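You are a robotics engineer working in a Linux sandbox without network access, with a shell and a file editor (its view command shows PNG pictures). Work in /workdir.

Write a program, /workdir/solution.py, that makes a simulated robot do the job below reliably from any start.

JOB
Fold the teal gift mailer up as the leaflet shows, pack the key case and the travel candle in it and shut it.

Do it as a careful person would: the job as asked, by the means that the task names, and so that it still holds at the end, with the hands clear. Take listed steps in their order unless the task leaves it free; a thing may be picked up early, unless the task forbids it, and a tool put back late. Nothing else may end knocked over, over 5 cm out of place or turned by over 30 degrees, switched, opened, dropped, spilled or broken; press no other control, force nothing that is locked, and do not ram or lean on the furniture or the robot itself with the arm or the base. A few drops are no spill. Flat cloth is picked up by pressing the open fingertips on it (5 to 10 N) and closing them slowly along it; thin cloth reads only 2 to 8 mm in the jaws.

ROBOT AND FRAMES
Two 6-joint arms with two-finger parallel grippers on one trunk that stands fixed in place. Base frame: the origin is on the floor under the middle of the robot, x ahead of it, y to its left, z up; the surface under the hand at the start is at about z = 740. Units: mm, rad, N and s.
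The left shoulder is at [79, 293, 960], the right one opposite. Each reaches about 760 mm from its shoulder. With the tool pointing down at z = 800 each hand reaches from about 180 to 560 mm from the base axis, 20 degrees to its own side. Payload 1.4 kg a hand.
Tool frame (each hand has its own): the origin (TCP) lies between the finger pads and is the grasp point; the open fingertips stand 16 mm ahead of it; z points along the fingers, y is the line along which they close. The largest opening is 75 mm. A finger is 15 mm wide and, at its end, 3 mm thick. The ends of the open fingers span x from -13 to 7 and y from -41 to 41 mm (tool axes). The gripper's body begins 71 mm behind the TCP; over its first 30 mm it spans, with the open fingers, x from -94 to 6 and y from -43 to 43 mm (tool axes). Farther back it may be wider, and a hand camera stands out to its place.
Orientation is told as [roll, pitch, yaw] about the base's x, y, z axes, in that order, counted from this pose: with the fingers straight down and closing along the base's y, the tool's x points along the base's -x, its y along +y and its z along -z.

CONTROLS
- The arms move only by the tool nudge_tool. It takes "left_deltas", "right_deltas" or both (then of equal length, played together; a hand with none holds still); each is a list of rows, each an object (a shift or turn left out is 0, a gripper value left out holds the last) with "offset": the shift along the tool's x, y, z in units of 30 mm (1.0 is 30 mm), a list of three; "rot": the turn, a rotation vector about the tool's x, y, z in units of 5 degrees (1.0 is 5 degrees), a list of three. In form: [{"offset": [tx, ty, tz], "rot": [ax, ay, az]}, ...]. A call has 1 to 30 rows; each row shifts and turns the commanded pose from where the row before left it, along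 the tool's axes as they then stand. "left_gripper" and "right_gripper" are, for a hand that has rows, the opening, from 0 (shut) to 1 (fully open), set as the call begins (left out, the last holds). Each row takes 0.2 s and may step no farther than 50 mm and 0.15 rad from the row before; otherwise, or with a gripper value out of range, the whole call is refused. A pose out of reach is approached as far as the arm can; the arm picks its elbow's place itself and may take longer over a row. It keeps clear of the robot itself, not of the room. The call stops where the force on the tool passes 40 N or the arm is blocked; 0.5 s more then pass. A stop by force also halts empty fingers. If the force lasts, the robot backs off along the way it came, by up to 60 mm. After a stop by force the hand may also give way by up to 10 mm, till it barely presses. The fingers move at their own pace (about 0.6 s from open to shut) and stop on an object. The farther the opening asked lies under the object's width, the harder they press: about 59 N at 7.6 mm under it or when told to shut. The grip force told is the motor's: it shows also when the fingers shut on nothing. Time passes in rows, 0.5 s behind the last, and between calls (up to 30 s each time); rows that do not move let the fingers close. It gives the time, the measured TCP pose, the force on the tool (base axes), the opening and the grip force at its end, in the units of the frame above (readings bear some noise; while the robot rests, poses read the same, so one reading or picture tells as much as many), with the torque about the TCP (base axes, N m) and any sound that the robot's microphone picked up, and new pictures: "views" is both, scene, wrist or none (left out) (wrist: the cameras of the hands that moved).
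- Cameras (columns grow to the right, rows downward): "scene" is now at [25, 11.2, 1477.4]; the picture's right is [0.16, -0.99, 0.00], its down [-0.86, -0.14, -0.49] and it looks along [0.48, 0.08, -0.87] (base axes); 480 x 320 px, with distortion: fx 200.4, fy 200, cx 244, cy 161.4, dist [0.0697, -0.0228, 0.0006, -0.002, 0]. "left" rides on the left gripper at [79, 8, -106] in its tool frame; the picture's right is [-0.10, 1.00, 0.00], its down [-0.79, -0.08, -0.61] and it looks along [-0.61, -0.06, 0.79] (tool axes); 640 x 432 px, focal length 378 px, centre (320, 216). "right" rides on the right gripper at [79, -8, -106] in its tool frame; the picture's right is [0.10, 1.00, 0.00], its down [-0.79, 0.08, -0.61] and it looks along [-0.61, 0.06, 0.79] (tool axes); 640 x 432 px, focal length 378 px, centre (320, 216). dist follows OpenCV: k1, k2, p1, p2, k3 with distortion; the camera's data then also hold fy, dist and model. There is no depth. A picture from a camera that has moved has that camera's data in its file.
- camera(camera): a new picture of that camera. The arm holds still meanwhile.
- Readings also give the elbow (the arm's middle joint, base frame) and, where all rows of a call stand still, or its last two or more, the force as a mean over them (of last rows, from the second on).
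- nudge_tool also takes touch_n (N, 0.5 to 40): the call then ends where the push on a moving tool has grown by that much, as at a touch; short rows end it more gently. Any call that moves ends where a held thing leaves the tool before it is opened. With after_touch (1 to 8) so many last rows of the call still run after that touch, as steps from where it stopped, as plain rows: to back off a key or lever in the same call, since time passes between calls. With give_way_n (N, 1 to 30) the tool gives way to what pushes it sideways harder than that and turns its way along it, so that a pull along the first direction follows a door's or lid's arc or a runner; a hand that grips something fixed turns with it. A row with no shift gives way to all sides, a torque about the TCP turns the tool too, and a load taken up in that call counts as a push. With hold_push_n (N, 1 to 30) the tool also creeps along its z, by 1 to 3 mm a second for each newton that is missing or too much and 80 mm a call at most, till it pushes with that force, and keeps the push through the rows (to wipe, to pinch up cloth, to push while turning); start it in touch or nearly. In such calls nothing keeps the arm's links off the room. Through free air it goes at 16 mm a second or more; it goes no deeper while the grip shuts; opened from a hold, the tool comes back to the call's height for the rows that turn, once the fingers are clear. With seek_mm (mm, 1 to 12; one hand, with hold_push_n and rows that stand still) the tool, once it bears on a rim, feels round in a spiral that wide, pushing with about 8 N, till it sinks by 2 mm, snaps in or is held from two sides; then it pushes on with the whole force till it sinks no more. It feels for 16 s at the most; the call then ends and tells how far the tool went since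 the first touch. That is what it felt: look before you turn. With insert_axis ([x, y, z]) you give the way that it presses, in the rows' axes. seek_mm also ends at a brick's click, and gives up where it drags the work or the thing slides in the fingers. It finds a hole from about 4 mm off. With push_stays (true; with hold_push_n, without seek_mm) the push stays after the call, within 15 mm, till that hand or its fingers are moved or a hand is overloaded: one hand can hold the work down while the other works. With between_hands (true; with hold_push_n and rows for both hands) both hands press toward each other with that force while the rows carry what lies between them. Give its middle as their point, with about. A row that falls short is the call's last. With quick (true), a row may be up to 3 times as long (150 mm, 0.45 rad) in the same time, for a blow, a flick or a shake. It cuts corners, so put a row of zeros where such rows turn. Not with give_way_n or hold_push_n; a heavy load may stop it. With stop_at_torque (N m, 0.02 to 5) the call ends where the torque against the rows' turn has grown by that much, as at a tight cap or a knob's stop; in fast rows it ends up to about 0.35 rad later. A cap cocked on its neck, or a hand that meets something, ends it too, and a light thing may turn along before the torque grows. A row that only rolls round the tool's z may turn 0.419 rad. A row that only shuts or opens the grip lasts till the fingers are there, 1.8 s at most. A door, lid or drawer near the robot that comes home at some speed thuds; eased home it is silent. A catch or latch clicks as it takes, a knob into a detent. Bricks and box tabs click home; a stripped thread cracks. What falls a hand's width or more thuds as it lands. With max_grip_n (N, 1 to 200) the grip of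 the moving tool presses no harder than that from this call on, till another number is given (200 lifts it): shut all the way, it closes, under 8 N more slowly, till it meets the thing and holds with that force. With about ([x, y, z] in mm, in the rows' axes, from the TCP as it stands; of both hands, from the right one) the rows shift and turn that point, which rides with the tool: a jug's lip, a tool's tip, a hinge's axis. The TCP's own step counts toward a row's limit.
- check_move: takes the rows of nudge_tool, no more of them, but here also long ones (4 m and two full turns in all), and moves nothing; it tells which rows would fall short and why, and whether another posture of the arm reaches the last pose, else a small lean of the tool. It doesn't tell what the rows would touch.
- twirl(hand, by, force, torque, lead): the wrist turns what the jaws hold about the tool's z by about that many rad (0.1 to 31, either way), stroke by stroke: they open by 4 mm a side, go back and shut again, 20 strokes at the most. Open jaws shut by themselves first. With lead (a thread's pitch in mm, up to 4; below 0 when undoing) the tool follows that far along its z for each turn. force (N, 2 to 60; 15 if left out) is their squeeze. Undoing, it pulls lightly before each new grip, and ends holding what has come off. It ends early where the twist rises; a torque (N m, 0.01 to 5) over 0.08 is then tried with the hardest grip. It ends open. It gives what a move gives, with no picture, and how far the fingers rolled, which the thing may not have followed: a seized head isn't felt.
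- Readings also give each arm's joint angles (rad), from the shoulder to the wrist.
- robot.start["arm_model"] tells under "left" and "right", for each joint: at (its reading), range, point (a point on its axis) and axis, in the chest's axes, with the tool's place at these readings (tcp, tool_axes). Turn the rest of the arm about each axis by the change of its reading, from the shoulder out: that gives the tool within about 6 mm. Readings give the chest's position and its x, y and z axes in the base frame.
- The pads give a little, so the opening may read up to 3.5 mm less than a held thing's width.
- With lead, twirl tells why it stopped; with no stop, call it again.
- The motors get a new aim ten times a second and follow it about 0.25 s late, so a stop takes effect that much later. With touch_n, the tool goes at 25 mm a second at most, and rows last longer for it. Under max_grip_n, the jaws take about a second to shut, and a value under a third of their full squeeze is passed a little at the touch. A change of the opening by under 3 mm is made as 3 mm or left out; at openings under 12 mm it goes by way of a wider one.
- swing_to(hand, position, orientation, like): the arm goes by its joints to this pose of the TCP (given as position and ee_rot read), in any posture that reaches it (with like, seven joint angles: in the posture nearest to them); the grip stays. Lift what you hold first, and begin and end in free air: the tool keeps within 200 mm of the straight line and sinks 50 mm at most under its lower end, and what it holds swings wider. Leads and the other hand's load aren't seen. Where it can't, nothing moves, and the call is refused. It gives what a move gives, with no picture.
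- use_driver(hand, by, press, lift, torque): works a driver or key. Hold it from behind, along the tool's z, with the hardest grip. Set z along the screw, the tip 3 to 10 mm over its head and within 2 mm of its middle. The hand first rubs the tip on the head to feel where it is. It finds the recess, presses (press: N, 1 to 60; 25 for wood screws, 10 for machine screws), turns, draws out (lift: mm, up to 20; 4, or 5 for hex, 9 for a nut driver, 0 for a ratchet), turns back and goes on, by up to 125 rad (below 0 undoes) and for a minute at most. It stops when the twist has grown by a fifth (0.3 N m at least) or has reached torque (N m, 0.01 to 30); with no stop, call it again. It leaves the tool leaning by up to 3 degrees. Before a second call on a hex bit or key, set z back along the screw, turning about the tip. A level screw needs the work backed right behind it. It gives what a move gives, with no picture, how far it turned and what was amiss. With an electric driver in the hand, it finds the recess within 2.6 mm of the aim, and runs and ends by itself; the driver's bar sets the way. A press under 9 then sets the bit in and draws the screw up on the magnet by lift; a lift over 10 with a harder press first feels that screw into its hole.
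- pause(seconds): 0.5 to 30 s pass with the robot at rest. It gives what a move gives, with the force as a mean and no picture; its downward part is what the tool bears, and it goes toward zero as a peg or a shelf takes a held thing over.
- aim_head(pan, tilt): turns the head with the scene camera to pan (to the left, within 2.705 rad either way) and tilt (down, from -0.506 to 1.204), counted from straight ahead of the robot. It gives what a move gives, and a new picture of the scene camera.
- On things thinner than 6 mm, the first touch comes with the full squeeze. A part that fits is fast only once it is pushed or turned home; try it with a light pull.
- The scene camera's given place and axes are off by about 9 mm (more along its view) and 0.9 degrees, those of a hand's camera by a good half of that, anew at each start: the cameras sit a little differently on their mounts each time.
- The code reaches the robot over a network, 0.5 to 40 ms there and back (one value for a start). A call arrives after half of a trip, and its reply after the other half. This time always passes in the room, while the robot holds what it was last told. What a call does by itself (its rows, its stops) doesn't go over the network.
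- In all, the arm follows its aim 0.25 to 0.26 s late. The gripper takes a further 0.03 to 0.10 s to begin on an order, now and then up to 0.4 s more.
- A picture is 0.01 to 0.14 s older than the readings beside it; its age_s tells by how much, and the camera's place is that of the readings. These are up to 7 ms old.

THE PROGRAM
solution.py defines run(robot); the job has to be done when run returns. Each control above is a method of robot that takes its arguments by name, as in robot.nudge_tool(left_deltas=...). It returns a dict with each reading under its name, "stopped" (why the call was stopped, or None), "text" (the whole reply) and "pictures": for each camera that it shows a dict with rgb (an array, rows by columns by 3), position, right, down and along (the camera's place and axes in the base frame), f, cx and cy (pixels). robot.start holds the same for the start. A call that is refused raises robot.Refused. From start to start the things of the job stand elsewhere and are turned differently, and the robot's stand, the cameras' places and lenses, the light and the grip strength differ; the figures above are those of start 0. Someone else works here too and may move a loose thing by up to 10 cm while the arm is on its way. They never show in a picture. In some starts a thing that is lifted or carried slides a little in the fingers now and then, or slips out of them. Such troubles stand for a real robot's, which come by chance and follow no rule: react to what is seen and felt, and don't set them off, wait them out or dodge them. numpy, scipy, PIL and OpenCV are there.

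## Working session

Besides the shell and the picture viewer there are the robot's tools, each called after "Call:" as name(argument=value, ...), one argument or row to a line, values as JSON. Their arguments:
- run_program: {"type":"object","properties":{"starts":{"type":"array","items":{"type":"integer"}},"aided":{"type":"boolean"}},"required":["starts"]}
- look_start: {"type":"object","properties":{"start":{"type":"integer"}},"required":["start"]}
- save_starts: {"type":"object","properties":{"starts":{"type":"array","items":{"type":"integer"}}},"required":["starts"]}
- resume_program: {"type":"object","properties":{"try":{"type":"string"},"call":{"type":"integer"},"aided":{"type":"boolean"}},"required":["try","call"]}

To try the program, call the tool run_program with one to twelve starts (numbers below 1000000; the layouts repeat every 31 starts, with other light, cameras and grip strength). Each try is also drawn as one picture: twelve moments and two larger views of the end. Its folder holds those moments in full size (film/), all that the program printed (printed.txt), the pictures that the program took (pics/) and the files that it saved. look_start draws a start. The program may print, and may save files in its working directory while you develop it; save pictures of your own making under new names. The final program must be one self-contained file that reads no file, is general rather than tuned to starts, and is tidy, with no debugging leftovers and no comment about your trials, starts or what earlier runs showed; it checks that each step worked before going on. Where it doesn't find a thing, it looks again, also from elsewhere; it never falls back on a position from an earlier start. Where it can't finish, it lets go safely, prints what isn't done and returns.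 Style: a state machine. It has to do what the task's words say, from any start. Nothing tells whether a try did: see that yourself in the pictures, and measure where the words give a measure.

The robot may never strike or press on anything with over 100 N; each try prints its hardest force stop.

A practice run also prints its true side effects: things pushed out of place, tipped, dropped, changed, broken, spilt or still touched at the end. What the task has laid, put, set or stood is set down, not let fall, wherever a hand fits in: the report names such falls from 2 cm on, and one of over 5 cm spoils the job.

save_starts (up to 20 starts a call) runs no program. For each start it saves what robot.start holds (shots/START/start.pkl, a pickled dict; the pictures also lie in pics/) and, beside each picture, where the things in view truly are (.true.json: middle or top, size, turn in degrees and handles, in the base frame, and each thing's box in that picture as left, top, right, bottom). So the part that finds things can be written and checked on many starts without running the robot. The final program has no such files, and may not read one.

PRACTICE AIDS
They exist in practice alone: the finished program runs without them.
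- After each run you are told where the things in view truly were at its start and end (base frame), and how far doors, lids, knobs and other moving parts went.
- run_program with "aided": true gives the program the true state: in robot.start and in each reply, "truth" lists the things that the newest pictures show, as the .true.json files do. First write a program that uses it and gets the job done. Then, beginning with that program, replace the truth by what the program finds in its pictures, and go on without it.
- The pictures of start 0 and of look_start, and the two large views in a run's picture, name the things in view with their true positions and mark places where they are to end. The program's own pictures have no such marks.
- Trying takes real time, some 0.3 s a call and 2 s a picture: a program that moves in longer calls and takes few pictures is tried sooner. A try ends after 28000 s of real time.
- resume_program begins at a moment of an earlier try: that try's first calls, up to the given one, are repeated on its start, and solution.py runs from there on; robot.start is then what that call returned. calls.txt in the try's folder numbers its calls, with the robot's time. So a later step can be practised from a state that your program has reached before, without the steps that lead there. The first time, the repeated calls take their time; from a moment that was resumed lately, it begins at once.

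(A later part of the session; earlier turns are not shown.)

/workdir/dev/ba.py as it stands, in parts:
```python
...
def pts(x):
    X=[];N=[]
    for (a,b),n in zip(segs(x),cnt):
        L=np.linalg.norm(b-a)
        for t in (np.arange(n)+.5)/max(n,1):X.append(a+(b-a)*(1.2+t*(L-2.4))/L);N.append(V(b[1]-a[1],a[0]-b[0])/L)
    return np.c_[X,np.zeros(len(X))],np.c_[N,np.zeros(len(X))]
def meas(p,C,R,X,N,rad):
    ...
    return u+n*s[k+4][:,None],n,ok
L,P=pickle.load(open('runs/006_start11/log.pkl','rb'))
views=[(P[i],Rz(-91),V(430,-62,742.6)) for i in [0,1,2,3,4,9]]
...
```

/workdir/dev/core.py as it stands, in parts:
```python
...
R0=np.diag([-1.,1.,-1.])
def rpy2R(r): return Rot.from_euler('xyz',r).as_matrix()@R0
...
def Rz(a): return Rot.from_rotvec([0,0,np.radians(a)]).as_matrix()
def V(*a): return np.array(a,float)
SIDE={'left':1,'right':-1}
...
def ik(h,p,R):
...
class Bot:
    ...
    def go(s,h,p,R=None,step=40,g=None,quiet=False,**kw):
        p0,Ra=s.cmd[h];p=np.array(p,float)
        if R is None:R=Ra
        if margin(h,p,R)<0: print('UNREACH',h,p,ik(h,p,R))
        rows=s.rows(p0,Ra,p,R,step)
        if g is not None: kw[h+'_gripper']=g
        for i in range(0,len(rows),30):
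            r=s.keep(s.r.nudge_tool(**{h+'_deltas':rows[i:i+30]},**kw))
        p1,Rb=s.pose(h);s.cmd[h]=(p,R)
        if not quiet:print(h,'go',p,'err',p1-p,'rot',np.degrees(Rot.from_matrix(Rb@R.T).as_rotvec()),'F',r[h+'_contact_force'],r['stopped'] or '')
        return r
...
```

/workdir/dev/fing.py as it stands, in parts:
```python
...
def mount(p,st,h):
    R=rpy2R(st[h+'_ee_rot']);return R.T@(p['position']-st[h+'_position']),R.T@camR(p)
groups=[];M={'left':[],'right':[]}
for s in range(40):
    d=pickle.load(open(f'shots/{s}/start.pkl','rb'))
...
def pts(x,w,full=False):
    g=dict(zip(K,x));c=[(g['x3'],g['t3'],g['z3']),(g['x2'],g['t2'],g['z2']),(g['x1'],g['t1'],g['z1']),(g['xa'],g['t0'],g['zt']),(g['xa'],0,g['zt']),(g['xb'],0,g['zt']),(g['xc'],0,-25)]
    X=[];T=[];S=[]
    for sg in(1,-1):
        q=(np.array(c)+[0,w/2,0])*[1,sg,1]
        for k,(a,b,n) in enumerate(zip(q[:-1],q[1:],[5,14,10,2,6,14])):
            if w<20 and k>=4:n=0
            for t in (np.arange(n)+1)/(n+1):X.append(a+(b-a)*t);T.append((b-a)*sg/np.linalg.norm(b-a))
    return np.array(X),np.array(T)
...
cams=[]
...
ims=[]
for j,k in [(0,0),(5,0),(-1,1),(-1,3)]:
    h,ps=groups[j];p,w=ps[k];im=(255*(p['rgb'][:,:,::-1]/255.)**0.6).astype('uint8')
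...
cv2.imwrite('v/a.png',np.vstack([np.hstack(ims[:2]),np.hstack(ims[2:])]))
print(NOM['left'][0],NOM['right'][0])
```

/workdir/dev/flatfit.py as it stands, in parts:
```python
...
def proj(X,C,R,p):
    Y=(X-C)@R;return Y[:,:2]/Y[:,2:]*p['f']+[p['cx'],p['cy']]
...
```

Call:
run_program(
  starts=[11,3,1,29],
  aided=true,
)

```text
start 11: the program ran to its end; ended at 77 s after 77 calls; force stops 0; side effects: none; picture: runs/007_start11/film.png
truly, at the start (base frame, mm): teal gift mailer middle [430.0, -62.0, 741.0], turned -91.0 degrees; key case middle [496.0, 262.0, 748.0], turned -178.0 degrees; teal gift mailer inside top [434.0, -62.0, 743.0], turned -91.0 degrees; travel candle middle [567.0, -264.0, 749.0], turned -3.0 degrees; teal gift mailer right inner wall middle [425.0, -245.0, 741.0], turned to -0.0 degrees (shut 90.0, open 0.0); teal gift mailer right wall top middle [426.0, -213.0, 741.0], turned to -0.0 degrees (shut 90.0, open 0.0); teal gift mailer right front ear middle [348.0, -167.0, 741.0], turned to -0.0 degrees (shut 90.0, open 0.0); teal gift mailer left inner wall middle [434.0, 121.0, 741.0], turned to -0.0 degrees (shut 90.0, open 0.0); teal gift mailer right outer wall middle [427.0, -180.0, 741.0], turned to -0.0 degrees (shut 90.0, open 0.0)
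truly, at the end (base frame, mm): teal gift mailer middle [430.0, -62.0, 741.0], turned -91.0 degrees; key case middle [496.0, 262.0, 748.0], turned -178.0 degrees; teal gift mailer inside top [434.0, -62.0, 743.0], turned -91.0 degrees; travel candle middle [567.0, -264.0, 749.0], turned -3.0 degrees; teal gift mailer right inner wall middle [425.0, -245.0, 741.0], turned to -0.0 degrees (shut 90.0, open 0.0); teal gift mailer right wall top middle [426.0, -213.0, 741.0], turned to -0.0 degrees (shut 90.0, open 0.0); teal gift mailer right front ear middle [348.0, -167.0, 741.0], turned to -0.0 degrees (shut 90.0, open 0.0); teal gift mailer right outer wall middle [427.0, -180.0, 741.0], turned to -0.0 degrees (shut 90.0, open 0.0); teal gift mailer right back ear middle [507.0, -171.0, 741.0], turned to 0.0 degrees (shut 90.0, open 0.0); teal gift mailer left inner wall middle [434.0, 121.0, 741.0], turned to -0.0 degrees (shut 90.0, open 0.0); teal gift mailer left wall top middle [433.0, 89.0, 741.0], turned to -0.0 degrees (shut 90.0, open 0.0); teal gift mailer front wall middle [349.0, -60.0, 741.0], turned to 0.0 degrees (shut 90.0, open 0.0); teal gift mailer left front ear middle [353.0, 48.0, 741.0], turned to -0.0 degrees (shut 90.0, open 0.0); teal gift mailer right lid wing middle [588.0, -164.0, 741.0], turned to 0.0 degrees (shut 90.0, open 0.0); teal gift mailer left outer wall middle [433.0, 56.0, 741.0], turned to -0.0 degrees (shut 90.0, open 0.0); mailer leaflet middle [710.0, 316.0, 873.0], turned -85.0 degrees
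truly, parts that move: teal gift mailer right inner wall turns from 90 (shut) to 0 (open) degrees: -0 at the start, -0 to -0 on the way, -0 at the end; teal gift mailer right wall top turns from 90 (shut) to 0 (open) degrees: -0 at the start, -0 to -0 on the way, -0 at the end; teal gift mailer right front ear turns from 90 (shut) to 0 (open) degrees: -0 at the start, -0 to -0 on the way, -0 at the end; teal gift mailer left inner wall turns from 90 (shut) to 0 (open) degrees: -0 at the start, -0 to -0 on the way, -0 at the end; teal gift mailer right outer wall turns from 90 (shut) to 0 (open) degrees: -0 at the start, -0 to -0 on the way, -0 at the end; teal gift mailer left wall top turns from 90 (shut) to 0 (open) degrees: -0 at the start, -0 to -0 on the way, -0 at the end; teal gift mailer left front ear turns from 90 (shut) to 0 (open) degrees: -0 at the start, -0 to -0 on the way, -0 at the end; teal gift mailer left outer wall turns from 90 (shut) to 0 (open) degrees: -0 at the start, -0 to -0 on the way, -0 at the end

start 3: the program ran to its end; ended at 74 s after 77 calls; force stops 0; side effects: none; picture: runs/007_start3/film.png
truly, at the start (base frame, mm): teal gift mailer middle [376.0, -16.0, 741.0], turned -82.0 degrees; key case middle [475.0, 291.0, 748.0], turned -176.0 degrees; teal gift mailer inside top [380.0, -15.0, 743.0], turned -82.0 degrees; travel candle middle [473.0, -322.0, 749.0], turned -135.0 degrees; teal gift mailer left outer wall middle [359.0, 101.0, 741.0], turned to -0.0 degrees (shut 90.0, open 0.0); teal gift mailer left wall top middle [354.0, 133.0, 741.0], turned to -0.0 degrees (shut 90.0, open 0.0); teal gift mailer left front ear middle [282.0, 79.0, 741.0], turned to -0.0 degrees (shut 90.0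, open 0.0); teal gift mailer left inner wall middle [349.0, 165.0, 741.0], turned to -0.0 degrees (shut 90.0, open 0.0); teal gift mailer left back ear middle [439.0, 102.0, 741.0], turned to 0.0 degrees (shut 90.0, open 0.0); teal gift mailer front wall middle [296.0, -28.0, 741.0], turned to 0.0 degrees (shut 90.0, open 0.0); teal gift mailer back wall middle [456.0, -4.0, 741.0], turned to -0.0 degrees (shut 90.0, open 0.0); teal gift mailer left lid wing middle [520.0, 105.0, 741.0], turned to 0.0 degrees (shut 90.0, open 0.0); teal gift mailer lid middle [535.0, 7.0, 741.0], turned to -0.0 degrees (shut 90.0, open 0.0); teal gift mailer right front ear middle [313.0, -134.0, 741.0], turned to -0.0 degrees (shut 90.0, open 0.0); teal gift mailer right outer wall middle [393.0, -133.0, 741.0], turned to -0.0 degrees (shut 90.0, open 0.0); teal gift mailer right back ear middle [470.0, -111.0, 741.0], turned to 0.0 degrees (shut 90.0, open 0.0)
truly, at the end (base frame, mm): teal gift mailer middle [376.0, -16.0, 741.0], turned -82.0 degrees; key case middle [475.0, 291.0, 748.0], turned -176.0 degrees; teal gift mailer inside top [380.0, -15.0, 743.0], turned -82.0 degrees; travel candle middle [473.0, -322.0, 749.0], turned -135.0 degrees; teal gift mailer right inner wall middle [402.0, -197.0, 741.0], turned to -0.0 degrees (shut 90.0, open 0.0); teal gift mailer left inner wall middle [349.0, 165.0, 741.0], turned to -0.0 degrees (shut 90.0, open 0.0); teal gift mailer right wall top middle [398.0, -165.0, 741.0], turned to -0.0 degrees (shut 90.0, open 0.0); teal gift mailer right front ear middle [313.0, -134.0, 741.0], turned to -0.0 degrees (shut 90.0, open 0.0); teal gift mailer left wall top middle [354.0, 133.0, 741.0], turned to -0.0 degrees (shut 90.0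, open 0.0); teal gift mailer right outer wall middle [393.0, -133.0, 741.0], turned to -0.0 degrees (shut 90.0, open 0.0); teal gift mailer left outer wall middle [359.0, 101.0, 741.0], turned to -0.0 degrees (shut 90.0, open 0.0); teal gift mailer left front ear middle [282.0, 79.0, 741.0], turned to -0.0 degrees (shut 90.0, open 0.0); teal gift mailer left back ear middle [439.0, 102.0, 741.0], turned to 0.0 degrees (shut 90.0, open 0.0); teal gift mailer right back ear middle [470.0, -111.0, 741.0], turned to 0.0 degrees (shut 90.0, open 0.0); teal gift mailer left lid wing middle [520.0, 105.0, 741.0], turned to 0.0 degrees (shut 90.0, open 0.0); teal gift mailer front wall middle [296.0, -28.0, 741.0], turned to 0.0 degrees (shut 90.0, open 0.0)
truly, parts that move: teal gift mailer left outer wall turns from 90 (shut) to 0 (open) degrees: -0 at the start, -0 to -0 on the way, -0 at the end; teal gift mailer left wall top turns from 90 (shut) to 0 (open) degrees: -0 at the start, -0 to -0 on the way, -0 at the end; teal gift mailer left front ear turns from 90 (shut) to 0 (open) degrees: -0 at the start, -0 to -0 on the way, -0 at the end; teal gift mailer left inner wall turns from 90 (shut) to 0 (open) degrees: -0 at the start, -0 to -0 on the way, -0 at the end; teal gift mailer left back ear turns from 90 (shut) to 0 (open) degrees: 0 at the start, 0 to 0 on the way, 0 at the end; teal gift mailer front wall turns from 90 (shut) to 0 (open) degrees: 0 at the start, 0 to 0 on the way, 0 at the end; teal gift mailer back wall turns from 90 (shut) to 0 (open) degrees: -0 at the start, -0 to -0 on the way, -0 at the end; teal gift mailer left lid wing turns from 90 (shut) to 0 (open) degrees: 0 at the start, 0 to 0 on the way, 0 at the end

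start 1: the program ran to its end; ended at 79 s after 77 calls; force stops 0; side effects: none; picture: runs/007_start1/film.png
truly, at the start (base frame, mm): teal gift mailer middle [414.0, -82.0, 741.0], turned 76.0 degrees; key case middle [224.0, 152.0, 748.0], turned -25.0 degrees; teal gift mailer inside top [410.0, -81.0, 743.0], turned 76.0 degrees; travel candle middle [228.0, -239.0, 749.0], turned -43.0 degrees; teal gift mailer right lid wing middle [282.0, 52.0, 741.0], turned to 0.0 degrees (shut 90.0, open 0.0); teal gift mailer right back ear middle [363.0, 41.0, 741.0], turned to 0.0 degrees (shut 90.0, open 0.0); teal gift mailer left inner wall middle [369.0, -260.0, 741.0], turned to -0.0 degrees (shut 90.0, open 0.0); teal gift mailer left wall top middle [377.0, -229.0, 741.0], turned to -0.0 degrees (shut 90.0, open 0.0); teal gift mailer left back ear middle [310.0, -167.0, 741.0], turned to 0.0 degrees (shut 90.0, open 0.0); teal gift mailer left outer wall middle [385.0, -197.0, 741.0], turned to -0.0 degrees (shut 90.0, open 0.0); teal gift mailer right wall top middle [451.0, 64.0, 741.0], turned to -0.0 degrees (shut 90.0, open 0.0); teal gift mailer right outer wall middle [443.0, 32.0, 741.0], turned to -0.0 degrees (shut 90.0, open 0.0); teal gift mailer right inner wall middle [458.0, 95.0, 741.0], turned to -0.0 degrees (shut 90.0, open 0.0); teal gift mailer left lid wing middle [234.0, -139.0, 741.0], turned to 0.0 degrees (shut 90.0, open 0.0); teal gift mailer lid middle [258.0, -43.0, 741.0], turned to -0.0 degrees (shut 90.0, open 0.0); teal gift mailer back wall middle [335.0, -63.0, 741.0], turned to -0.0 degrees (shut 90.0, open 0.0)
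truly, at the end (base frame, mm): teal gift mailer middle [414.0, -82.0, 741.0], turned 76.0 degrees; key case middle [224.0, 152.0, 748.0], turned -25.0 degrees; teal gift mailer inside top [410.0, -81.0, 743.0], turned 76.0 degrees; travel candle middle [228.0, -239.0, 749.0], turned -43.0 degrees; teal gift mailer left inner wall middle [369.0, -260.0, 741.0], turned to -0.0 degrees (shut 90.0, open 0.0); teal gift mailer left wall top middle [377.0, -229.0, 741.0], turned to -0.0 degrees (shut 90.0, open 0.0); teal gift mailer left outer wall middle [385.0, -197.0, 741.0], turned to -0.0 degrees (shut 90.0, open 0.0); teal gift mailer left back ear middle [310.0, -167.0, 741.0], turned to 0.0 degrees (shut 90.0, open 0.0); teal gift mailer left front ear middle [465.0, -206.0, 741.0], turned to -0.0 degrees (shut 90.0, open 0.0); teal gift mailer left lid wing middle [234.0, -139.0, 741.0], turned to 0.0 degrees (shut 90.0, open 0.0); teal gift mailer right inner wall middle [458.0, 95.0, 741.0], turned to -0.0 degrees (shut 90.0, open 0.0); teal gift mailer back wall middle [335.0, -63.0, 741.0], turned to -0.0 degrees (shut 90.0, open 0.0); teal gift mailer right lid wing middle [282.0, 52.0, 741.0], turned to 0.0 degrees (shut 90.0, open 0.0); teal gift mailer front wall middle [492.0, -102.0, 741.0], turned to 0.0 degrees (shut 90.0, open 0.0); teal gift mailer lid middle [258.0, -43.0, 741.0], turned to -0.0 degrees (shut 90.0, open 0.0); teal gift mailer right back ear middle [363.0, 41.0, 741.0], turned to 0.0 degrees (shut 90.0, open 0.0)
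truly, parts that move: teal gift mailer right lid wing turns from 90 (shut) to 0 (open) degrees: 0 at the start, 0 to 0 on the way, 0 at the end; teal gift mailer right back ear turns from 90 (shut) to 0 (open) degrees: 0 at the start, 0 to 0 on the way, 0 at the end; teal gift mailer left inner wall turns from 90 (shut) to 0 (open) degrees: -0 at the start, -0 to -0 on the way, -0 at the end; teal gift mailer left wall top turns from 90 (shut) to 0 (open) degrees: -0 at the start, -0 to -0 on the way, -0 at the end; teal gift mailer left back ear turns from 90 (shut) to 0 (open) degrees: 0 at the start, 0 to 0 on the way, 0 at the end; teal gift mailer left outer wall turns from 90 (shut) to 0 (open) degrees: -0 at the start, -0 to -0 on the way, -0 at the end; teal gift mailer right wall top turns from 90 (shut) to 0 (open) degrees: -0 at the start, -0 to -0 on the way, -0 at the end; teal gift mailer right outer wall turns from 90 (shut) to 0 (open) degrees: -0 at the start, -0 to -0 on the way, -0 at the end

start 29: the program ran to its end; ended at 73 s after 77 calls; force stops 0; side effects: none; picture: runs/007_start29/film.png
truly, at the start (base frame, mm): teal gift mailer middle [440.0, 5.0, 741.0], turned 9.0 degrees; key case middle [272.0, 291.0, 748.0], turned 137.0 degrees; teal gift mailer inside top [440.0, 9.0, 743.0], turned 9.0 degrees; travel candle middle [431.0, -344.0, 749.0], turned -137.0 degrees; teal gift mailer left lid wing middle [318.0, 149.0, 741.0], turned to 0.0 degrees (shut 90.0, open 0.0); teal gift mailer lid middle [416.0, 164.0, 741.0], turned to -0.0 degrees (shut 90.0, open 0.0); teal gift mailer left front ear middle [346.0, -90.0, 741.0], turned to -0.0 degrees (shut 90.0, open 0.0); teal gift mailer tuck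 flap middle [404.0, 238.0, 741.0], turned to -0.0 degrees (shut 90.0, open 0.0); teal gift mailer left back ear middle [322.0, 67.0, 741.0], turned to 0.0 degrees (shut 90.0, open 0.0); teal gift mailer back wall middle [428.0, 85.0, 741.0], turned to -0.0 degrees (shut 90.0, open 0.0); teal gift mailer front wall middle [452.0, -75.0, 741.0], turned to 0.0 degrees (shut 90.0, open 0.0); teal gift mailer left outer wall middle [324.0, -13.0, 741.0], turned to -0.0 degrees (shut 90.0, open 0.0); teal gift mailer left wall top middle [291.0, -18.0, 741.0], turned to -0.0 degrees (shut 90.0, open 0.0); teal gift mailer right lid wing middle [513.0, 179.0, 741.0], turned to 0.0 degrees (shut 90.0, open 0.0); teal gift mailer left inner wall middle [259.0, -23.0, 741.0], turned to -0.0 degrees (shut 90.0, open 0.0); teal gift mailer right back ear middle [534.0, 100.0, 741.0], turned to 0.0 degrees (shut 90.0, open 0.0)
truly, at the end (base frame, mm): teal gift mailer middle [440.0, 5.0, 741.0], turned 9.0 degrees; key case middle [272.0, 291.0, 748.0], turned 137.0 degrees; teal gift mailer inside top [440.0, 9.0, 743.0], turned 9.0 degrees; travel candle middle [431.0, -344.0, 749.0], turned -137.0 degrees; teal gift mailer tuck flap middle [404.0, 238.0, 741.0], turned to -0.0 degrees (shut 90.0, open 0.0); teal gift mailer left lid wing middle [318.0, 149.0, 741.0], turned to 0.0 degrees (shut 90.0, open 0.0); teal gift mailer lid middle [416.0, 164.0, 741.0], turned to -0.0 degrees (shut 90.0, open 0.0); teal gift mailer right lid wing middle [513.0, 179.0, 741.0], turned to 0.0 degrees (shut 90.0, open 0.0); teal gift mailer left front ear middle [346.0, -90.0, 741.0], turned to -0.0 degrees (shut 90.0, open 0.0); teal gift mailer left back ear middle [322.0, 67.0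, 741.0], turned to 0.0 degrees (shut 90.0, open 0.0); teal gift mailer back wall middle [428.0, 85.0, 741.0], turned to -0.0 degrees (shut 90.0, open 0.0); teal gift mailer front wall middle [452.0, -75.0, 741.0], turned to 0.0 degrees (shut 90.0, open 0.0); teal gift mailer right back ear middle [534.0, 100.0, 741.0], turned to 0.0 degrees (shut 90.0, open 0.0); mailer leaflet middle [710.0, 295.0, 873.0], turned -72.0 degrees; teal gift mailer left inner wall middle [259.0, -23.0, 741.0], turned to -0.0 degrees (shut 90.0, open 0.0); teal gift mailer left wall top middle [291.0, -18.0, 741.0], turned to -0.0 degrees (shut 90.0, open 0.0)
truly, parts that move: teal gift mailer left lid wing turns from 90 (shut) to 0 (open) degrees: 0 at the start, 0 to 0 on the way, 0 at the end; teal gift mailer lid turns from 90 (shut) to 0 (open) degrees: -0 at the start, -0 to -0 on the way, -0 at the end; teal gift mailer left front ear turns from 90 (shut) to 0 (open) degrees: -0 at the start, -0 to -0 on the way, -0 at the end; teal gift mailer tuck flap turns from 90 (shut) to 0 (open) degrees: -0 at the start, -0 to -0 on the way, -0 at the end; teal gift mailer left back ear turns from 90 (shut) to 0 (open) degrees: 0 at the start, 0 to 0 on the way, 0 at the end; teal gift mailer back wall turns from 90 (shut) to 0 (open) degrees: -0 at the start, -0 to -0 on the way, -0 at the end; teal gift mailer front wall turns from 90 (shut) to 0 (open) degrees: 0 at the start, 0 to 0 on the way, 0 at the end; teal gift mailer left outer wall turns from 90 (shut) to 0 (open) degrees: -0 at the start, -0 to -0 on the way, -0 at the end
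```

```bash
cd /workdir; python3 - <<'E'
s=open('dev/fing.py').read()
s=s.replace("NOM={h:","""for st in [11,3,1,29]:
    _,PP=pickle.load(open(f'runs/007_start{st}/log.pkl','rb'))
    for h,o in [('left',0),('right',17)]:groups.append((h,[(PP[i],PP[i]['state'][h+'_width']) for i in range(o,o+3)]))
NOM={h:""",1).replace("range(40)","range(12,30)")
s=s.replace("xc=-40)","xc=-40,dw=0)").replace("[0,w/2,0]","[0,(w+g['dw'])/2,0]").replace("print(NOM['left'][0],NOM['right'][0])","pickle.dump(cams[-8:],open('v/mounts.pkl','wb'));print(np.array(cams[-8:]),[[w for p,w in g[1]] for g in groups[-8:]])")
s=s.replace("(-1,1),(-1,3)","(-1,1),(-1,2)")
open('dev/fing.py','w').write(s)
E
python3 dev/fing.py
```

```text
6055 0.24999999999999864 {'xa': 6.5, 'zt': 14.6, 't0': 2.5, 'xb': -6.7, 'x1': 8.7, 't1': 6.1, 'z1': -14.9, 'x2': 8.6, 't2': 19.1, 'z2': -46.0, 'x3': 8.7, 't3': 20.2, 'z3': -48.8, 'xc': -34.0, 'dw': 0.1}
[-0.   -0.17 -0.   -0.15 -0.28  0.02] [3.94 2.89 4.24 0.51 0.49 0.43] [-4.17 -3.81  2.17  0.43  0.75 -0.39]
[[ 0.94 -0.11 -1.72 -0.91 -0.02 -0.8 ]
 [ 2.87  6.75 -1.64 -0.31 -0.47  0.18]
 [-3.17 -0.72  4.24 -0.21 -0.88  0.37]
 [-7.23 -1.96  3.96 -0.12 -0.84  0.04]
 [-0.51  1.36  4.44 -0.09  0.09  0.14]
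 [-3.39  0.97  8.91  0.77 -0.23  0.41]
 [-5.38 -2.52  5.48 -0.57 -0.12 -0.22]
 [-4.17 -3.81  2.17  0.43  0.75 -0.39]] [[74.9, 38.0, 0.0], [74.9, 38.0, 0.0], [74.9, 38.0, 0.0], [74.9, 38.0, 0.0], [75.0, 38.1, 0.0], [75.0, 38.1, 0.0], [75.0, 38.1, 0.0], [75.0, 38.1, 0.0]]
```

View /workdir/v/a.png

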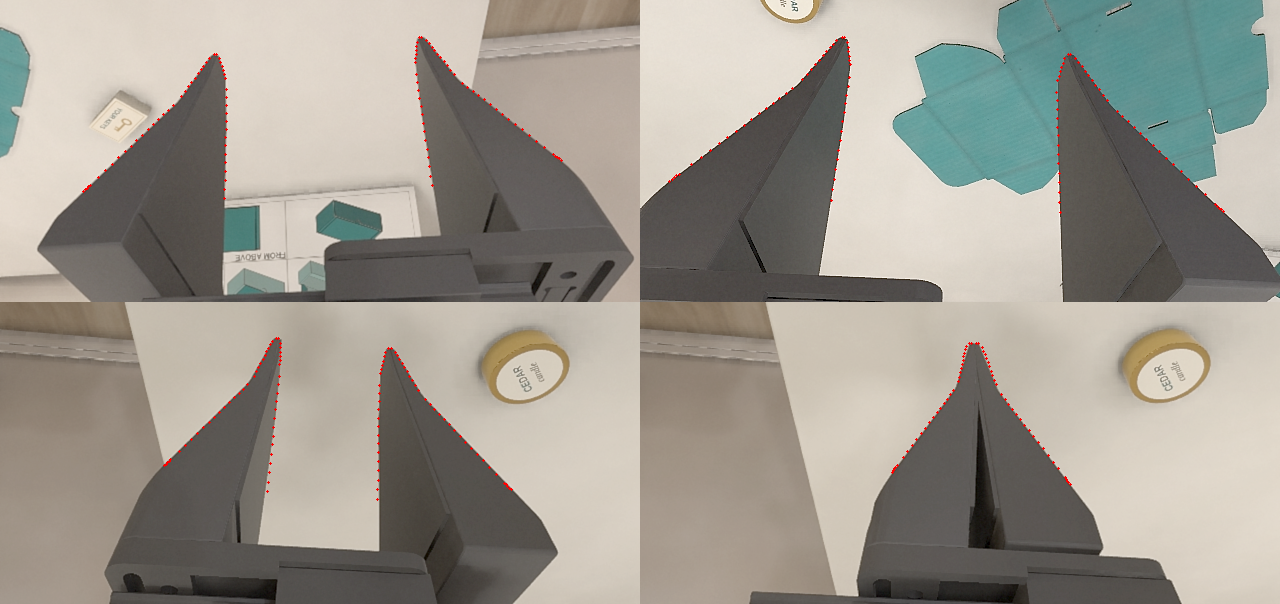

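```bash
cd /workdir; cat > dev/cal1.py <<'E'
import sys;sys.path.insert(0,'dev')
src=open('dev/ba.py').read();exec(src[:src.index("L,P=pickle")])
x0=V(*{'fy': 110.0, 'nr': 11.0, 'e0': 108.1, 'e1x': 107.0, 'e1y': 106.6, 'ex': 131.8, 'e2': 92.3, 'e3': 58.0, 'e4': 54.5, 'oy': 52.6, 'iy0': 48.6, 'iy1': 45.5, 'ix': 210.4, 'wx': 126.3, 'w1': 155.0, 'w2': 185.7, 'w3': 203.3, 'tx': 71.9, 'ty': 262.4, 'a1': 117.2, 'a2': 126.0, 'a3': 137.0, 'tr': 18.0}.values())
NR={'left':np.array([[-0.0973,-0.7871,-0.6091],[0.9953,-0.0769,-0.0597],[0.0001,-0.612,0.7909]]),'right':np.array([[0.0975,-0.7869,-0.6093],[0.9952,0.0772,0.0595],[0.0002,-0.6122,0.7907]])}
mounts=pickle.load(open('v/mounts.pkl','rb'));out={}
def boxpose(st):
    pv={'back wall':(0,51.5),'front wall':(0,-51.5),'lid':(0,110.4),'tuck flap':(0,210.3)}
    for n,s in(('left',-1),('right',1)):pv.update({n+' back ear':(85*s,81.7),n+' front ear':(85*s,-81.7),n+' inner wall':(154.1*s,0),n+' wall top':(147.4*s,0),n+' outer wall':(88.2*s,0),n+' lid wing':(76.9*s,158.9)})
    th={t['name'][17:]:t for l in st for t in l.get('truth',[]) if 'pivot' in t}
    A=np.array([pv[n] for n in th]);B=np.array([t['pivot'][:2] for t in th.values()]);a=(A-A.mean(0))@[1,1j];b=(B-B.mean(0))@[1,1j]
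    R=Rz(np.degrees(np.angle((b*a.conj()).sum())));return R,V(*(B.mean(0)-R[:2,:2]@A.mean(0)),742.6)
for j,st in enumerate([11,3,1,29]):
    L,P=pickle.load(open(f'runs/007_start{st}/log.pkl','rb'));Rb,c=boxpose(L)
    for k,(h,o) in enumerate([('left',3),('right',20)]):
        e=mounts[2*j+k];mC=V(79.47,7.72*SIDE[h],-105.76)+e[:3];mR=Rot.from_rotvec(e[3:]/100).as_matrix()@NR[h];out[st,h]=[]
        for i in range(o,o+14):
            p=P[i];S=p['state'];tp=V(*S[h+'_position']);tR=rpy2R(S[h+'_ee_rot'])
            a=p['rgb'].astype('f4');p['T']=(a[...,1]+a[...,2]-2*a[...,0]*np.percentile(a[...,1],95)/np.percentile(a[...,0],95));p['G']=a.mean(-1)
            C=Rb.T@(tp+tR@mC-c);R=Rb.T@tR@mR;X,N=pts(x0)
            for rad in [40,30,25,15,10,6,4,3,3]:
                tg,n,ok=meas(p,C,R,X,N,rad)
                f=lambda x:((proj(X,C+x[:3],Rot.from_rotvec(x[3:]/100).as_matrix()@R,p)-tg)*n).sum(1)[ok]
                x=least_squares(lambda x:np.r_[f(x),x/50],np.zeros(6),loss='cauchy',f_scale=rad/4).x
                C=C+x[:3];R=Rot.from_rotvec(x[3:]/100).as_matrix()@R
            if ok.sum()<60 or np.median(abs(f(0*x)))>.5:continue
            Rt=Rb@R@mR.T;pt=Rb@C+c-Rt@mC
            prev=P[i-1]['state'][h+'_joint angles'];q=V(*S[h+'_joint angles'])
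            out[st,h].append((q,tp,tR,pt,Rt,q-prev,V(*S[h+'_contact_force'])))
            if st==11:print(h,ok.sum(),'dp',pt-tp,'dr',np.degrees(Rot.from_matrix(tR.T@Rt).as_rotvec()),'dq',np.degrees(ik(h,pt,Rt)-ik(h,tp,tR))[[0,1,3,4,5,6]],np.sign(q-prev)[[0,1,3,4,5,6]].astype(int))
pickle.dump(out,open('v/cal.pkl','wb'))
for k,v in out.items():
    dq=np.array([np.degrees(ik(k[1],r[3],r[4])-ik(k[1],r[1],r[2]))[[0,1,3,4,5,6]] for r in v]);dp=np.array([r[3]-r[1] for r in v])
    print(k,len(v),dq.mean(0),dq.std(0),dp.mean(0),dp.std(0))
E
python3 dev/cal1.py
```

```text
left 250 dp [ 2.4  6.2 -7. ] dr [-0.2  2.6 -0. ] dq [-0.3  2.1 -2.1  2.3  1.1  0.4] [ 1  1 -1 -1  1  1]
left 295 dp [ 1.6  4.8 -6.4] dr [ 0.8  2.5 -0.2] dq [-0.3  1.8 -1.4  1.9  1.   0.2] [-1 -1  1 -1 -1 -1]
left 327 dp [ 0.7  4.  -4.5] dr [-0.8  2.2 -1.2] dq [-0.1  2.1 -3.1  3.   1.3  0.5] [-1  1 -1  1 -1  1]
left 271 dp [-0.9  3.3 -5.6] dr [-2.2  0.6 -1. ] dq [ 0.1  2.5 -3.9  3.3  1.4  0.8] [-1  1 -1  1  1  1]
left 344 dp [ 2.4  6.8 -6.1] dr [-0.4  2.6 -0.5] dq [-0.5  2.2 -2.4  2.6  1.   0.4] [ 1 -1  1 -1  1 -1]
left 252 dp [ 2.4  7.7 -6.5] dr [ 0.5  2.7 -0.7] dq [-0.5  1.9 -1.8  2.3  1.1  0.5] [ 1 -1  1  1 -1 -1]
left 240 dp [ 0.1  4.1 -5.5] dr [-2.1  1.1 -0.6] dq [-0.   2.  -2.6  2.6  1.3  0.6] [-1  1 -1  1 -1  1]
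left 160 dp [ 4.1  8.4 -7.8] dr [1.4 2.3 0.3] dq [-0.7  2.5 -2.9  2.8  1.   0.2] [ 1  1  1 -1  1 -1]
left 279 dp [-0.5  2.  -6. ] dr [-1.8  1.6 -1.2] dq [ 0.2  1.7 -2.1  2.5  1.3  0.8] [-1 -1  1 -1 -1  1]
left 328 dp [ 1.4  5.6 -4.3] dr [-0.   2.3 -1.5] dq [-0.3  2.  -2.5  2.7  1.2  0.7] [ 1  1 -1  1  1 -1]
left 382 dp [ 0.8  5.4 -4.4] dr [ 0.9  2.4 -1.3] dq [-0.2  2.1 -2.5  2.7  1.1  0.7] [ 1 -1  1 -1  1 -1]
left 313 dp [-0.3  4.1 -6.5] dr [ 1.6  2.1 -1. ] dq [ 0.   1.9 -2.   2.5  1.2  0.7] [-1 -1  1 -1 -1 -1]
left 286 dp [ 3.6  6.4 -6.6] dr [-0.4  2.3  0.3] dq [-0.6  1.8 -1.7  1.9  0.8 -0. ] [ 1  1 -1 -1  1  1]
left 218 dp [ 3.9  7.8 -6.6] dr [-0.3  2.7 -0.4] dq [-0.6  2.  -2.1  2.4  1.1  0.3] [ 1  1 -1  1 -1 -1]
right 243 dp [-5.7  3.2 -2. ] dr [ 0.5 -1.8  4.1] dq [ 0.6 -1.7  3.4 -3.4  0.2  4. ] [ 1  1 -1 -1  1  1]
right 321 dp [-6.2  3.3  0.7] dr [ 1.3 -1.6  3.4] dq [ 0.7 -2.   2.9 -2.9  0.3  3.8] [-1 -1  1 -1 -1 -1]
right 353 dp [-2.7  2.6 -0. ] dr [ 0.5 -2.3  2.7] dq [ 0.2 -3.2  5.4 -4.7  0.2  3.5] [-1  1 -1  1 -1  1]
right 263 dp [-4.6  3.4 -2.6] dr [ 0.8 -2.1  3.7] dq [ 0.3 -3.8  7.6 -5.9  0.1  3.9] [ 1  1 -1  1  1 -1]
right 220 dp [-6.2  0.4  0. ] dr [ 1.6 -0.9  4. ] dq [ 0.5 -1.7  2.9 -2.9  0.2  3.8] [ 1 -1  1 -1  1 -1]
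right 366 dp [-3.3  2.8  1.5] dr [ 0.4 -2.   2.5] dq [ 0.3 -2.2  3.1 -3.2  0.2  3.5] [-1 -1 -1  1 -1  1]
right 227 dp [-2.9  3.4 -5.1] dr [-0.6 -2.1  4.7] dq [ 0.3 -4.   7.9 -6.3  0.1  3.9] [ 1  1 -1  1  1  1]
right 231 dp [-5.9  0.8  2.3] dr [ 1.6 -1.1  3.1] dq [ 0.3 -1.7  3.  -3.2  0.1  3.4] [-1 -1  1 -1 -1 -1]
right 289 dp [-3.1  4.  -3.6] dr [-0.7 -1.9  4.1] dq [ 0.4 -4.2  8.5 -6.2  0.3  3.9] [ 1  1 -1  1  1  1]
right 312 dp [-3.4  4.4 -3.3] dr [ 0.6 -2.2  3.6] dq [ 0.5 -2.6  5.1 -4.7  0.3  4.1] [-1 -1  1 -1 -1 -1]
right 345 dp [-4.5  3.6 -4.5] dr [ 0.6 -1.9  4.6] dq [ 0.4 -2.5  5.  -4.4  0.1  4.2] [ 1 -1 -1  1  1 -1]
right 258 dp [-3.   3.1  1.3] dr [-0.4 -2.   2.8] dq [ 0.3 -2.2  4.  -3.9  0.3  3.4] [-1 -1  1 -1 -1  1]
right 239 dp [-4.   0.4 -0.8] dr [ 1.5 -1.5  3.2] dq [ 0.1 -2.3  4.2 -4.   0.2  3.7] [ 1 -1 -1  1 -1 -1]
right 297 dp [-5.5  2.5  2. ] dr [ 1.6 -1.2  3. ] dq [ 0.4 -2.   3.1 -3.2  0.1  3.6] [-1 -1  1 -1  1 -1]
(11, 'left') 14 [-0.3  2.  -2.3  2.5  1.1  0.5] [0.3 0.2 0.6 0.4 0.2 0.2] [ 1.5  5.5 -6. ] [1.6 1.8 1. ]
(11, 'right') 14 [ 0.4 -2.6  4.7 -4.2  0.2  3.8] [0.1 0.8 1.9 1.2 0.1 0.2] [-4.4  2.7 -1. ] [1.3 1.2 2.4]
(3, 'left') 14 [-0.2  1.6 -2.1  1.9  1.4  1.2] [0.2 0.5 1.2 0.7 0.2 0.2] [ 2.   4.8 -4.1] [1.1 1.6 1. ]
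(3, 'right') 14 [ 0.8 -0.4  0.9 -1.5  1.7 -1.7] [0.2 0.3 0.5 0.4 0.2 0.3] [ 1.5  1.7 -0.5] [0.9 1.2 1.1]
(1, 'left') 14 [-0.5 -0.1  0.9  0.   1.4  7.6] [0.3 0.3 0.6 0.5 0.3 0.3] [-1.1  6.8 -3.4] [2.4 4.  1.5]
(1, 'right') 14 [-0.  -0.2  0.8 -1.   0.1  0.1] [0.2 0.2 0.3 0.3 0.2 0.3] [-0.1 -0.5 -2. ] [1.1 1.1 1.2]
(29, 'left') 14 [-0.8  0.   0.6 -0.2 -1.4  0.4] [0.2 0.3 0.6 0.4 0.2 0.1] [-1.1  3.  -2.8] [0.7 1.6 1.6]
(29, 'right') 14 [ 0.1 -0.9  2.2 -2.3 -0.3  0.1] [0.2 0.7 1.4 0.9 0.1 0.2] [-1.   1.7 -1.8] [0.9 1.3 0.8]
```

```bash
cd /workdir; cat > dev/cal2.py <<'E'
import sys;sys.path.insert(0,'dev')
from core import *
from scipy.optimize import least_squares
out=pickle.load(open('v/cal.pkl','rb'))
def rv(v):return Rot.from_rotvec(v).as_matrix()
def fk(h,q,dl=np.zeros(4)):
    s=SIDE[h];R=rv([0,0,-s*q[0]]);p=V(60,300*s,960)+R@V(20+dl[3],0,0)
    R=R@rv([0,q[1],0]);p=p+R@V(0,0,264+dl[0]);R=R@rv([0,q[3]-np.pi/2,0]);p=p+R@V(245+dl[1],0,60)
    R=R@rv([0,q[4]-np.pi/2,0]);p=p+R@V(0,0,-74-dl[2]);R=R@rv([s*(q[5]-np.pi/2),0,0])@rv([0,0,s*q[6]])@R0
    return p+R@V(44,0,166.3),R
J=[0,1,3,4,5,6]
def model(h,r,x):
    q=ik(h,r[1],r[2]);q[J]+=np.radians(x[:6]+x[6:12]*np.sign(r[5][J]))
    a2=q[1];a3=q[1]+q[3]-np.pi/2;a4=a3+q[4]
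    t4=np.cos(a4)*.25;t3=np.cos(a3)*.6+t4;t2=np.sin(a2)*.9+t3
    q[[1,3,4]]+=np.radians(x[12:15]*[t2,t3,t4]);q[5]+=np.radians(x[31]*(q[5]-np.pi/2))
    p,R=fk(h,q,x[15:19]);p=p+x[19:22]+R@x[22:25];B=rv(np.radians(x[25:28]));o=V(60,300*SIDE[h],960)
    return o+B@(p-o),B@R@rv(np.radians(x[28:31]))
def res(h,v,x):
    o=[]
    for r in v:
        p,R=model(h,r,x);o.append(np.r_[p-r[3],np.degrees(Rot.from_matrix(R@r[4].T).as_rotvec())*3])
    return np.array(o)
np.set_printoptions(precision=2)
S=dict(off=range(6),bl=range(6,12),gr=[12,13,14,31],ln=range(15,19),bt=range(19,22),tt=range(22,25),br=range(25,28),tr=range(28,31))
for names in [['off'],['off','tt'],['off','bt'],['off','ln'],['off','gr'],['off','bt','tt'],['off','bt','tt','bl'],['off','bt','tt','gr'],['off','bt','tt','ln'],['off','bt','tt','tr','br'],['off','bt','tt','bl','gr','tr','br','ln']]:
    ix=sum([list(S[n]) for n in names],[]);rs=[];xs=[]
    for (st,h),v in out.items():
        def f(y):
            x=np.zeros(32);x[ix]=y;return np.r_[res(h,v,x).ravel(),y*0.05]
        y=least_squares(f,np.zeros(len(ix)),loss='soft_l1').x;rs.append(f(y)[:-len(ix)].reshape(-1,6));xs.append(y)
    print(names,np.vstack(rs).std(0))
    if names[-1] in('bl',) or names==['off','bt','tt','gr']:print(np.array(xs))
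E
python3 dev/cal2.py
```

```text
['off'] [1.24 1.54 1.2  0.54 0.61 0.59]
['off', 'tt'] [1.12 1.38 1.02 0.53 0.62 0.59]
['off', 'bt'] [0.75 0.99 0.93 0.51 0.55 0.58]
['off', 'ln'] [0.9  1.3  0.77 0.53 0.58 0.59]
['off', 'gr'] [1.05 1.31 0.86 0.64 0.72 0.59]
['off', 'bt', 'tt'] [0.79 0.89 0.8  0.5  0.54 0.59]
['off', 'bt', 'tt', 'bl'] [0.63 0.63 0.68 0.44 0.43 0.43]
[[ -0.43   0.94  -1.     2.33   1.03   0.3    3.13  -3.03  -2.23   0.15  -1.54  -0.15  -0.16   0.03   0.08   0.03  -0.07  -0.03]
 [  0.03   0.41   0.13  -2.69   0.1    3.41 -10.52  -4.22   3.61  -0.16   0.67   0.99  -0.13  -0.01  -0.02  -0.06  -0.12  -0.05]
 [  0.07   0.37  -0.03   1.21   1.41   1.44   4.78  -0.24  -1.85   0.25  -0.79  -0.56  -0.15  -0.12  -0.12  -0.13  -0.07  -0.04]
 [  0.22  -0.32   0.66  -1.37   1.56  -2.4   -3.7    3.29  -0.83  -0.44  -0.02  -0.57  -0.14  -0.01   0.01  -0.01  -0.1   -0.09]
 [  0.23  -0.09   0.88   0.16   1.51   8.3    4.7    3.91  -0.47  -0.08  -0.36  -0.26  -0.16  -0.06  -0.05  -0.1   -0.11  -0.06]
 [ -0.29   0.19   0.98  -1.57   0.05  -0.19  -1.72  -0.11   3.27  -1.31   0.6    0.1   -0.09  -0.05  -0.05  -0.14   0.05  -0.03]
 [ -0.66   0.24  -0.2    0.43  -1.45   0.57  -0.08   2.24  -1.06   0.02  -0.43   0.67  -0.16  -0.01  -0.02  -0.05  -0.11  -0.04]
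 [ -0.69   0.29  -0.12  -1.24  -0.57  -0.79  -7.49   1.81  -1.89  -0.42   0.44  -1.63  -0.1   -0.01  -0.04  -0.07  -0.09  -0.04]]
['off', 'bt', 'tt', 'gr'] [0.74 0.86 0.71 0.45 0.43 0.59]
[[ -0.44   0.04   1.13   2.76   1.05   0.33   3.42  -3.65  -3.74   0.98  -1.57   2.56   0.4   -4.12   4.47  -0.14]
 [ -0.04  -0.88   0.12  -2.36   0.08   3.35 -10.25  -3.38   1.04  -0.35   0.59   2.79   0.61  -0.     5.01  -0.09]
 [  0.05  -0.08  -0.32   1.23   1.41   1.46   5.11  -0.18  -0.68   0.16  -0.83   2.44   0.14   0.6    5.64  -0.24]
 [  0.01  -0.67   0.76  -1.61   1.55  -2.58  -3.91   5.16   1.06  -0.55   0.     1.61  -0.     0.76   1.2   -0.11]
 [  0.01  -2.49   1.74   1.2    1.49   8.05   4.91   1.79  -6.4    0.31  -0.98   2.42   1.15  -1.96   5.98  -0.48]
 [ -0.23  -0.71   1.46  -0.57   0.04  -0.14  -1.74  -0.33  -1.63  -1.22   0.28   0.71   0.42  -2.26   5.55   0.34]
 [ -0.66  -1.55   1.34   1.28  -1.44   0.57   0.54   1.19  -5.91  -0.08   0.29   2.7    0.86  -3.29   6.86  -0.18]
 [ -0.7    0.34  -0.7   -1.52  -0.59  -0.75  -7.51   1.65   0.15   0.11   0.44   0.3   -0.03   1.02   3.49  -0.28]]
['off', 'bt', 'tt', 'ln'] [0.68 0.73 0.65 0.5  0.54 0.59]
['off', 'bt', 'tt', 'tr', 'br'] [0.73 0.82 0.48 0.38 0.38 0.48]
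['off', 'bt', 'tt', 'bl', 'gr', 'tr', 'br', 'ln'] [0.49 0.46 0.24 0.22 0.23 0.27]
```

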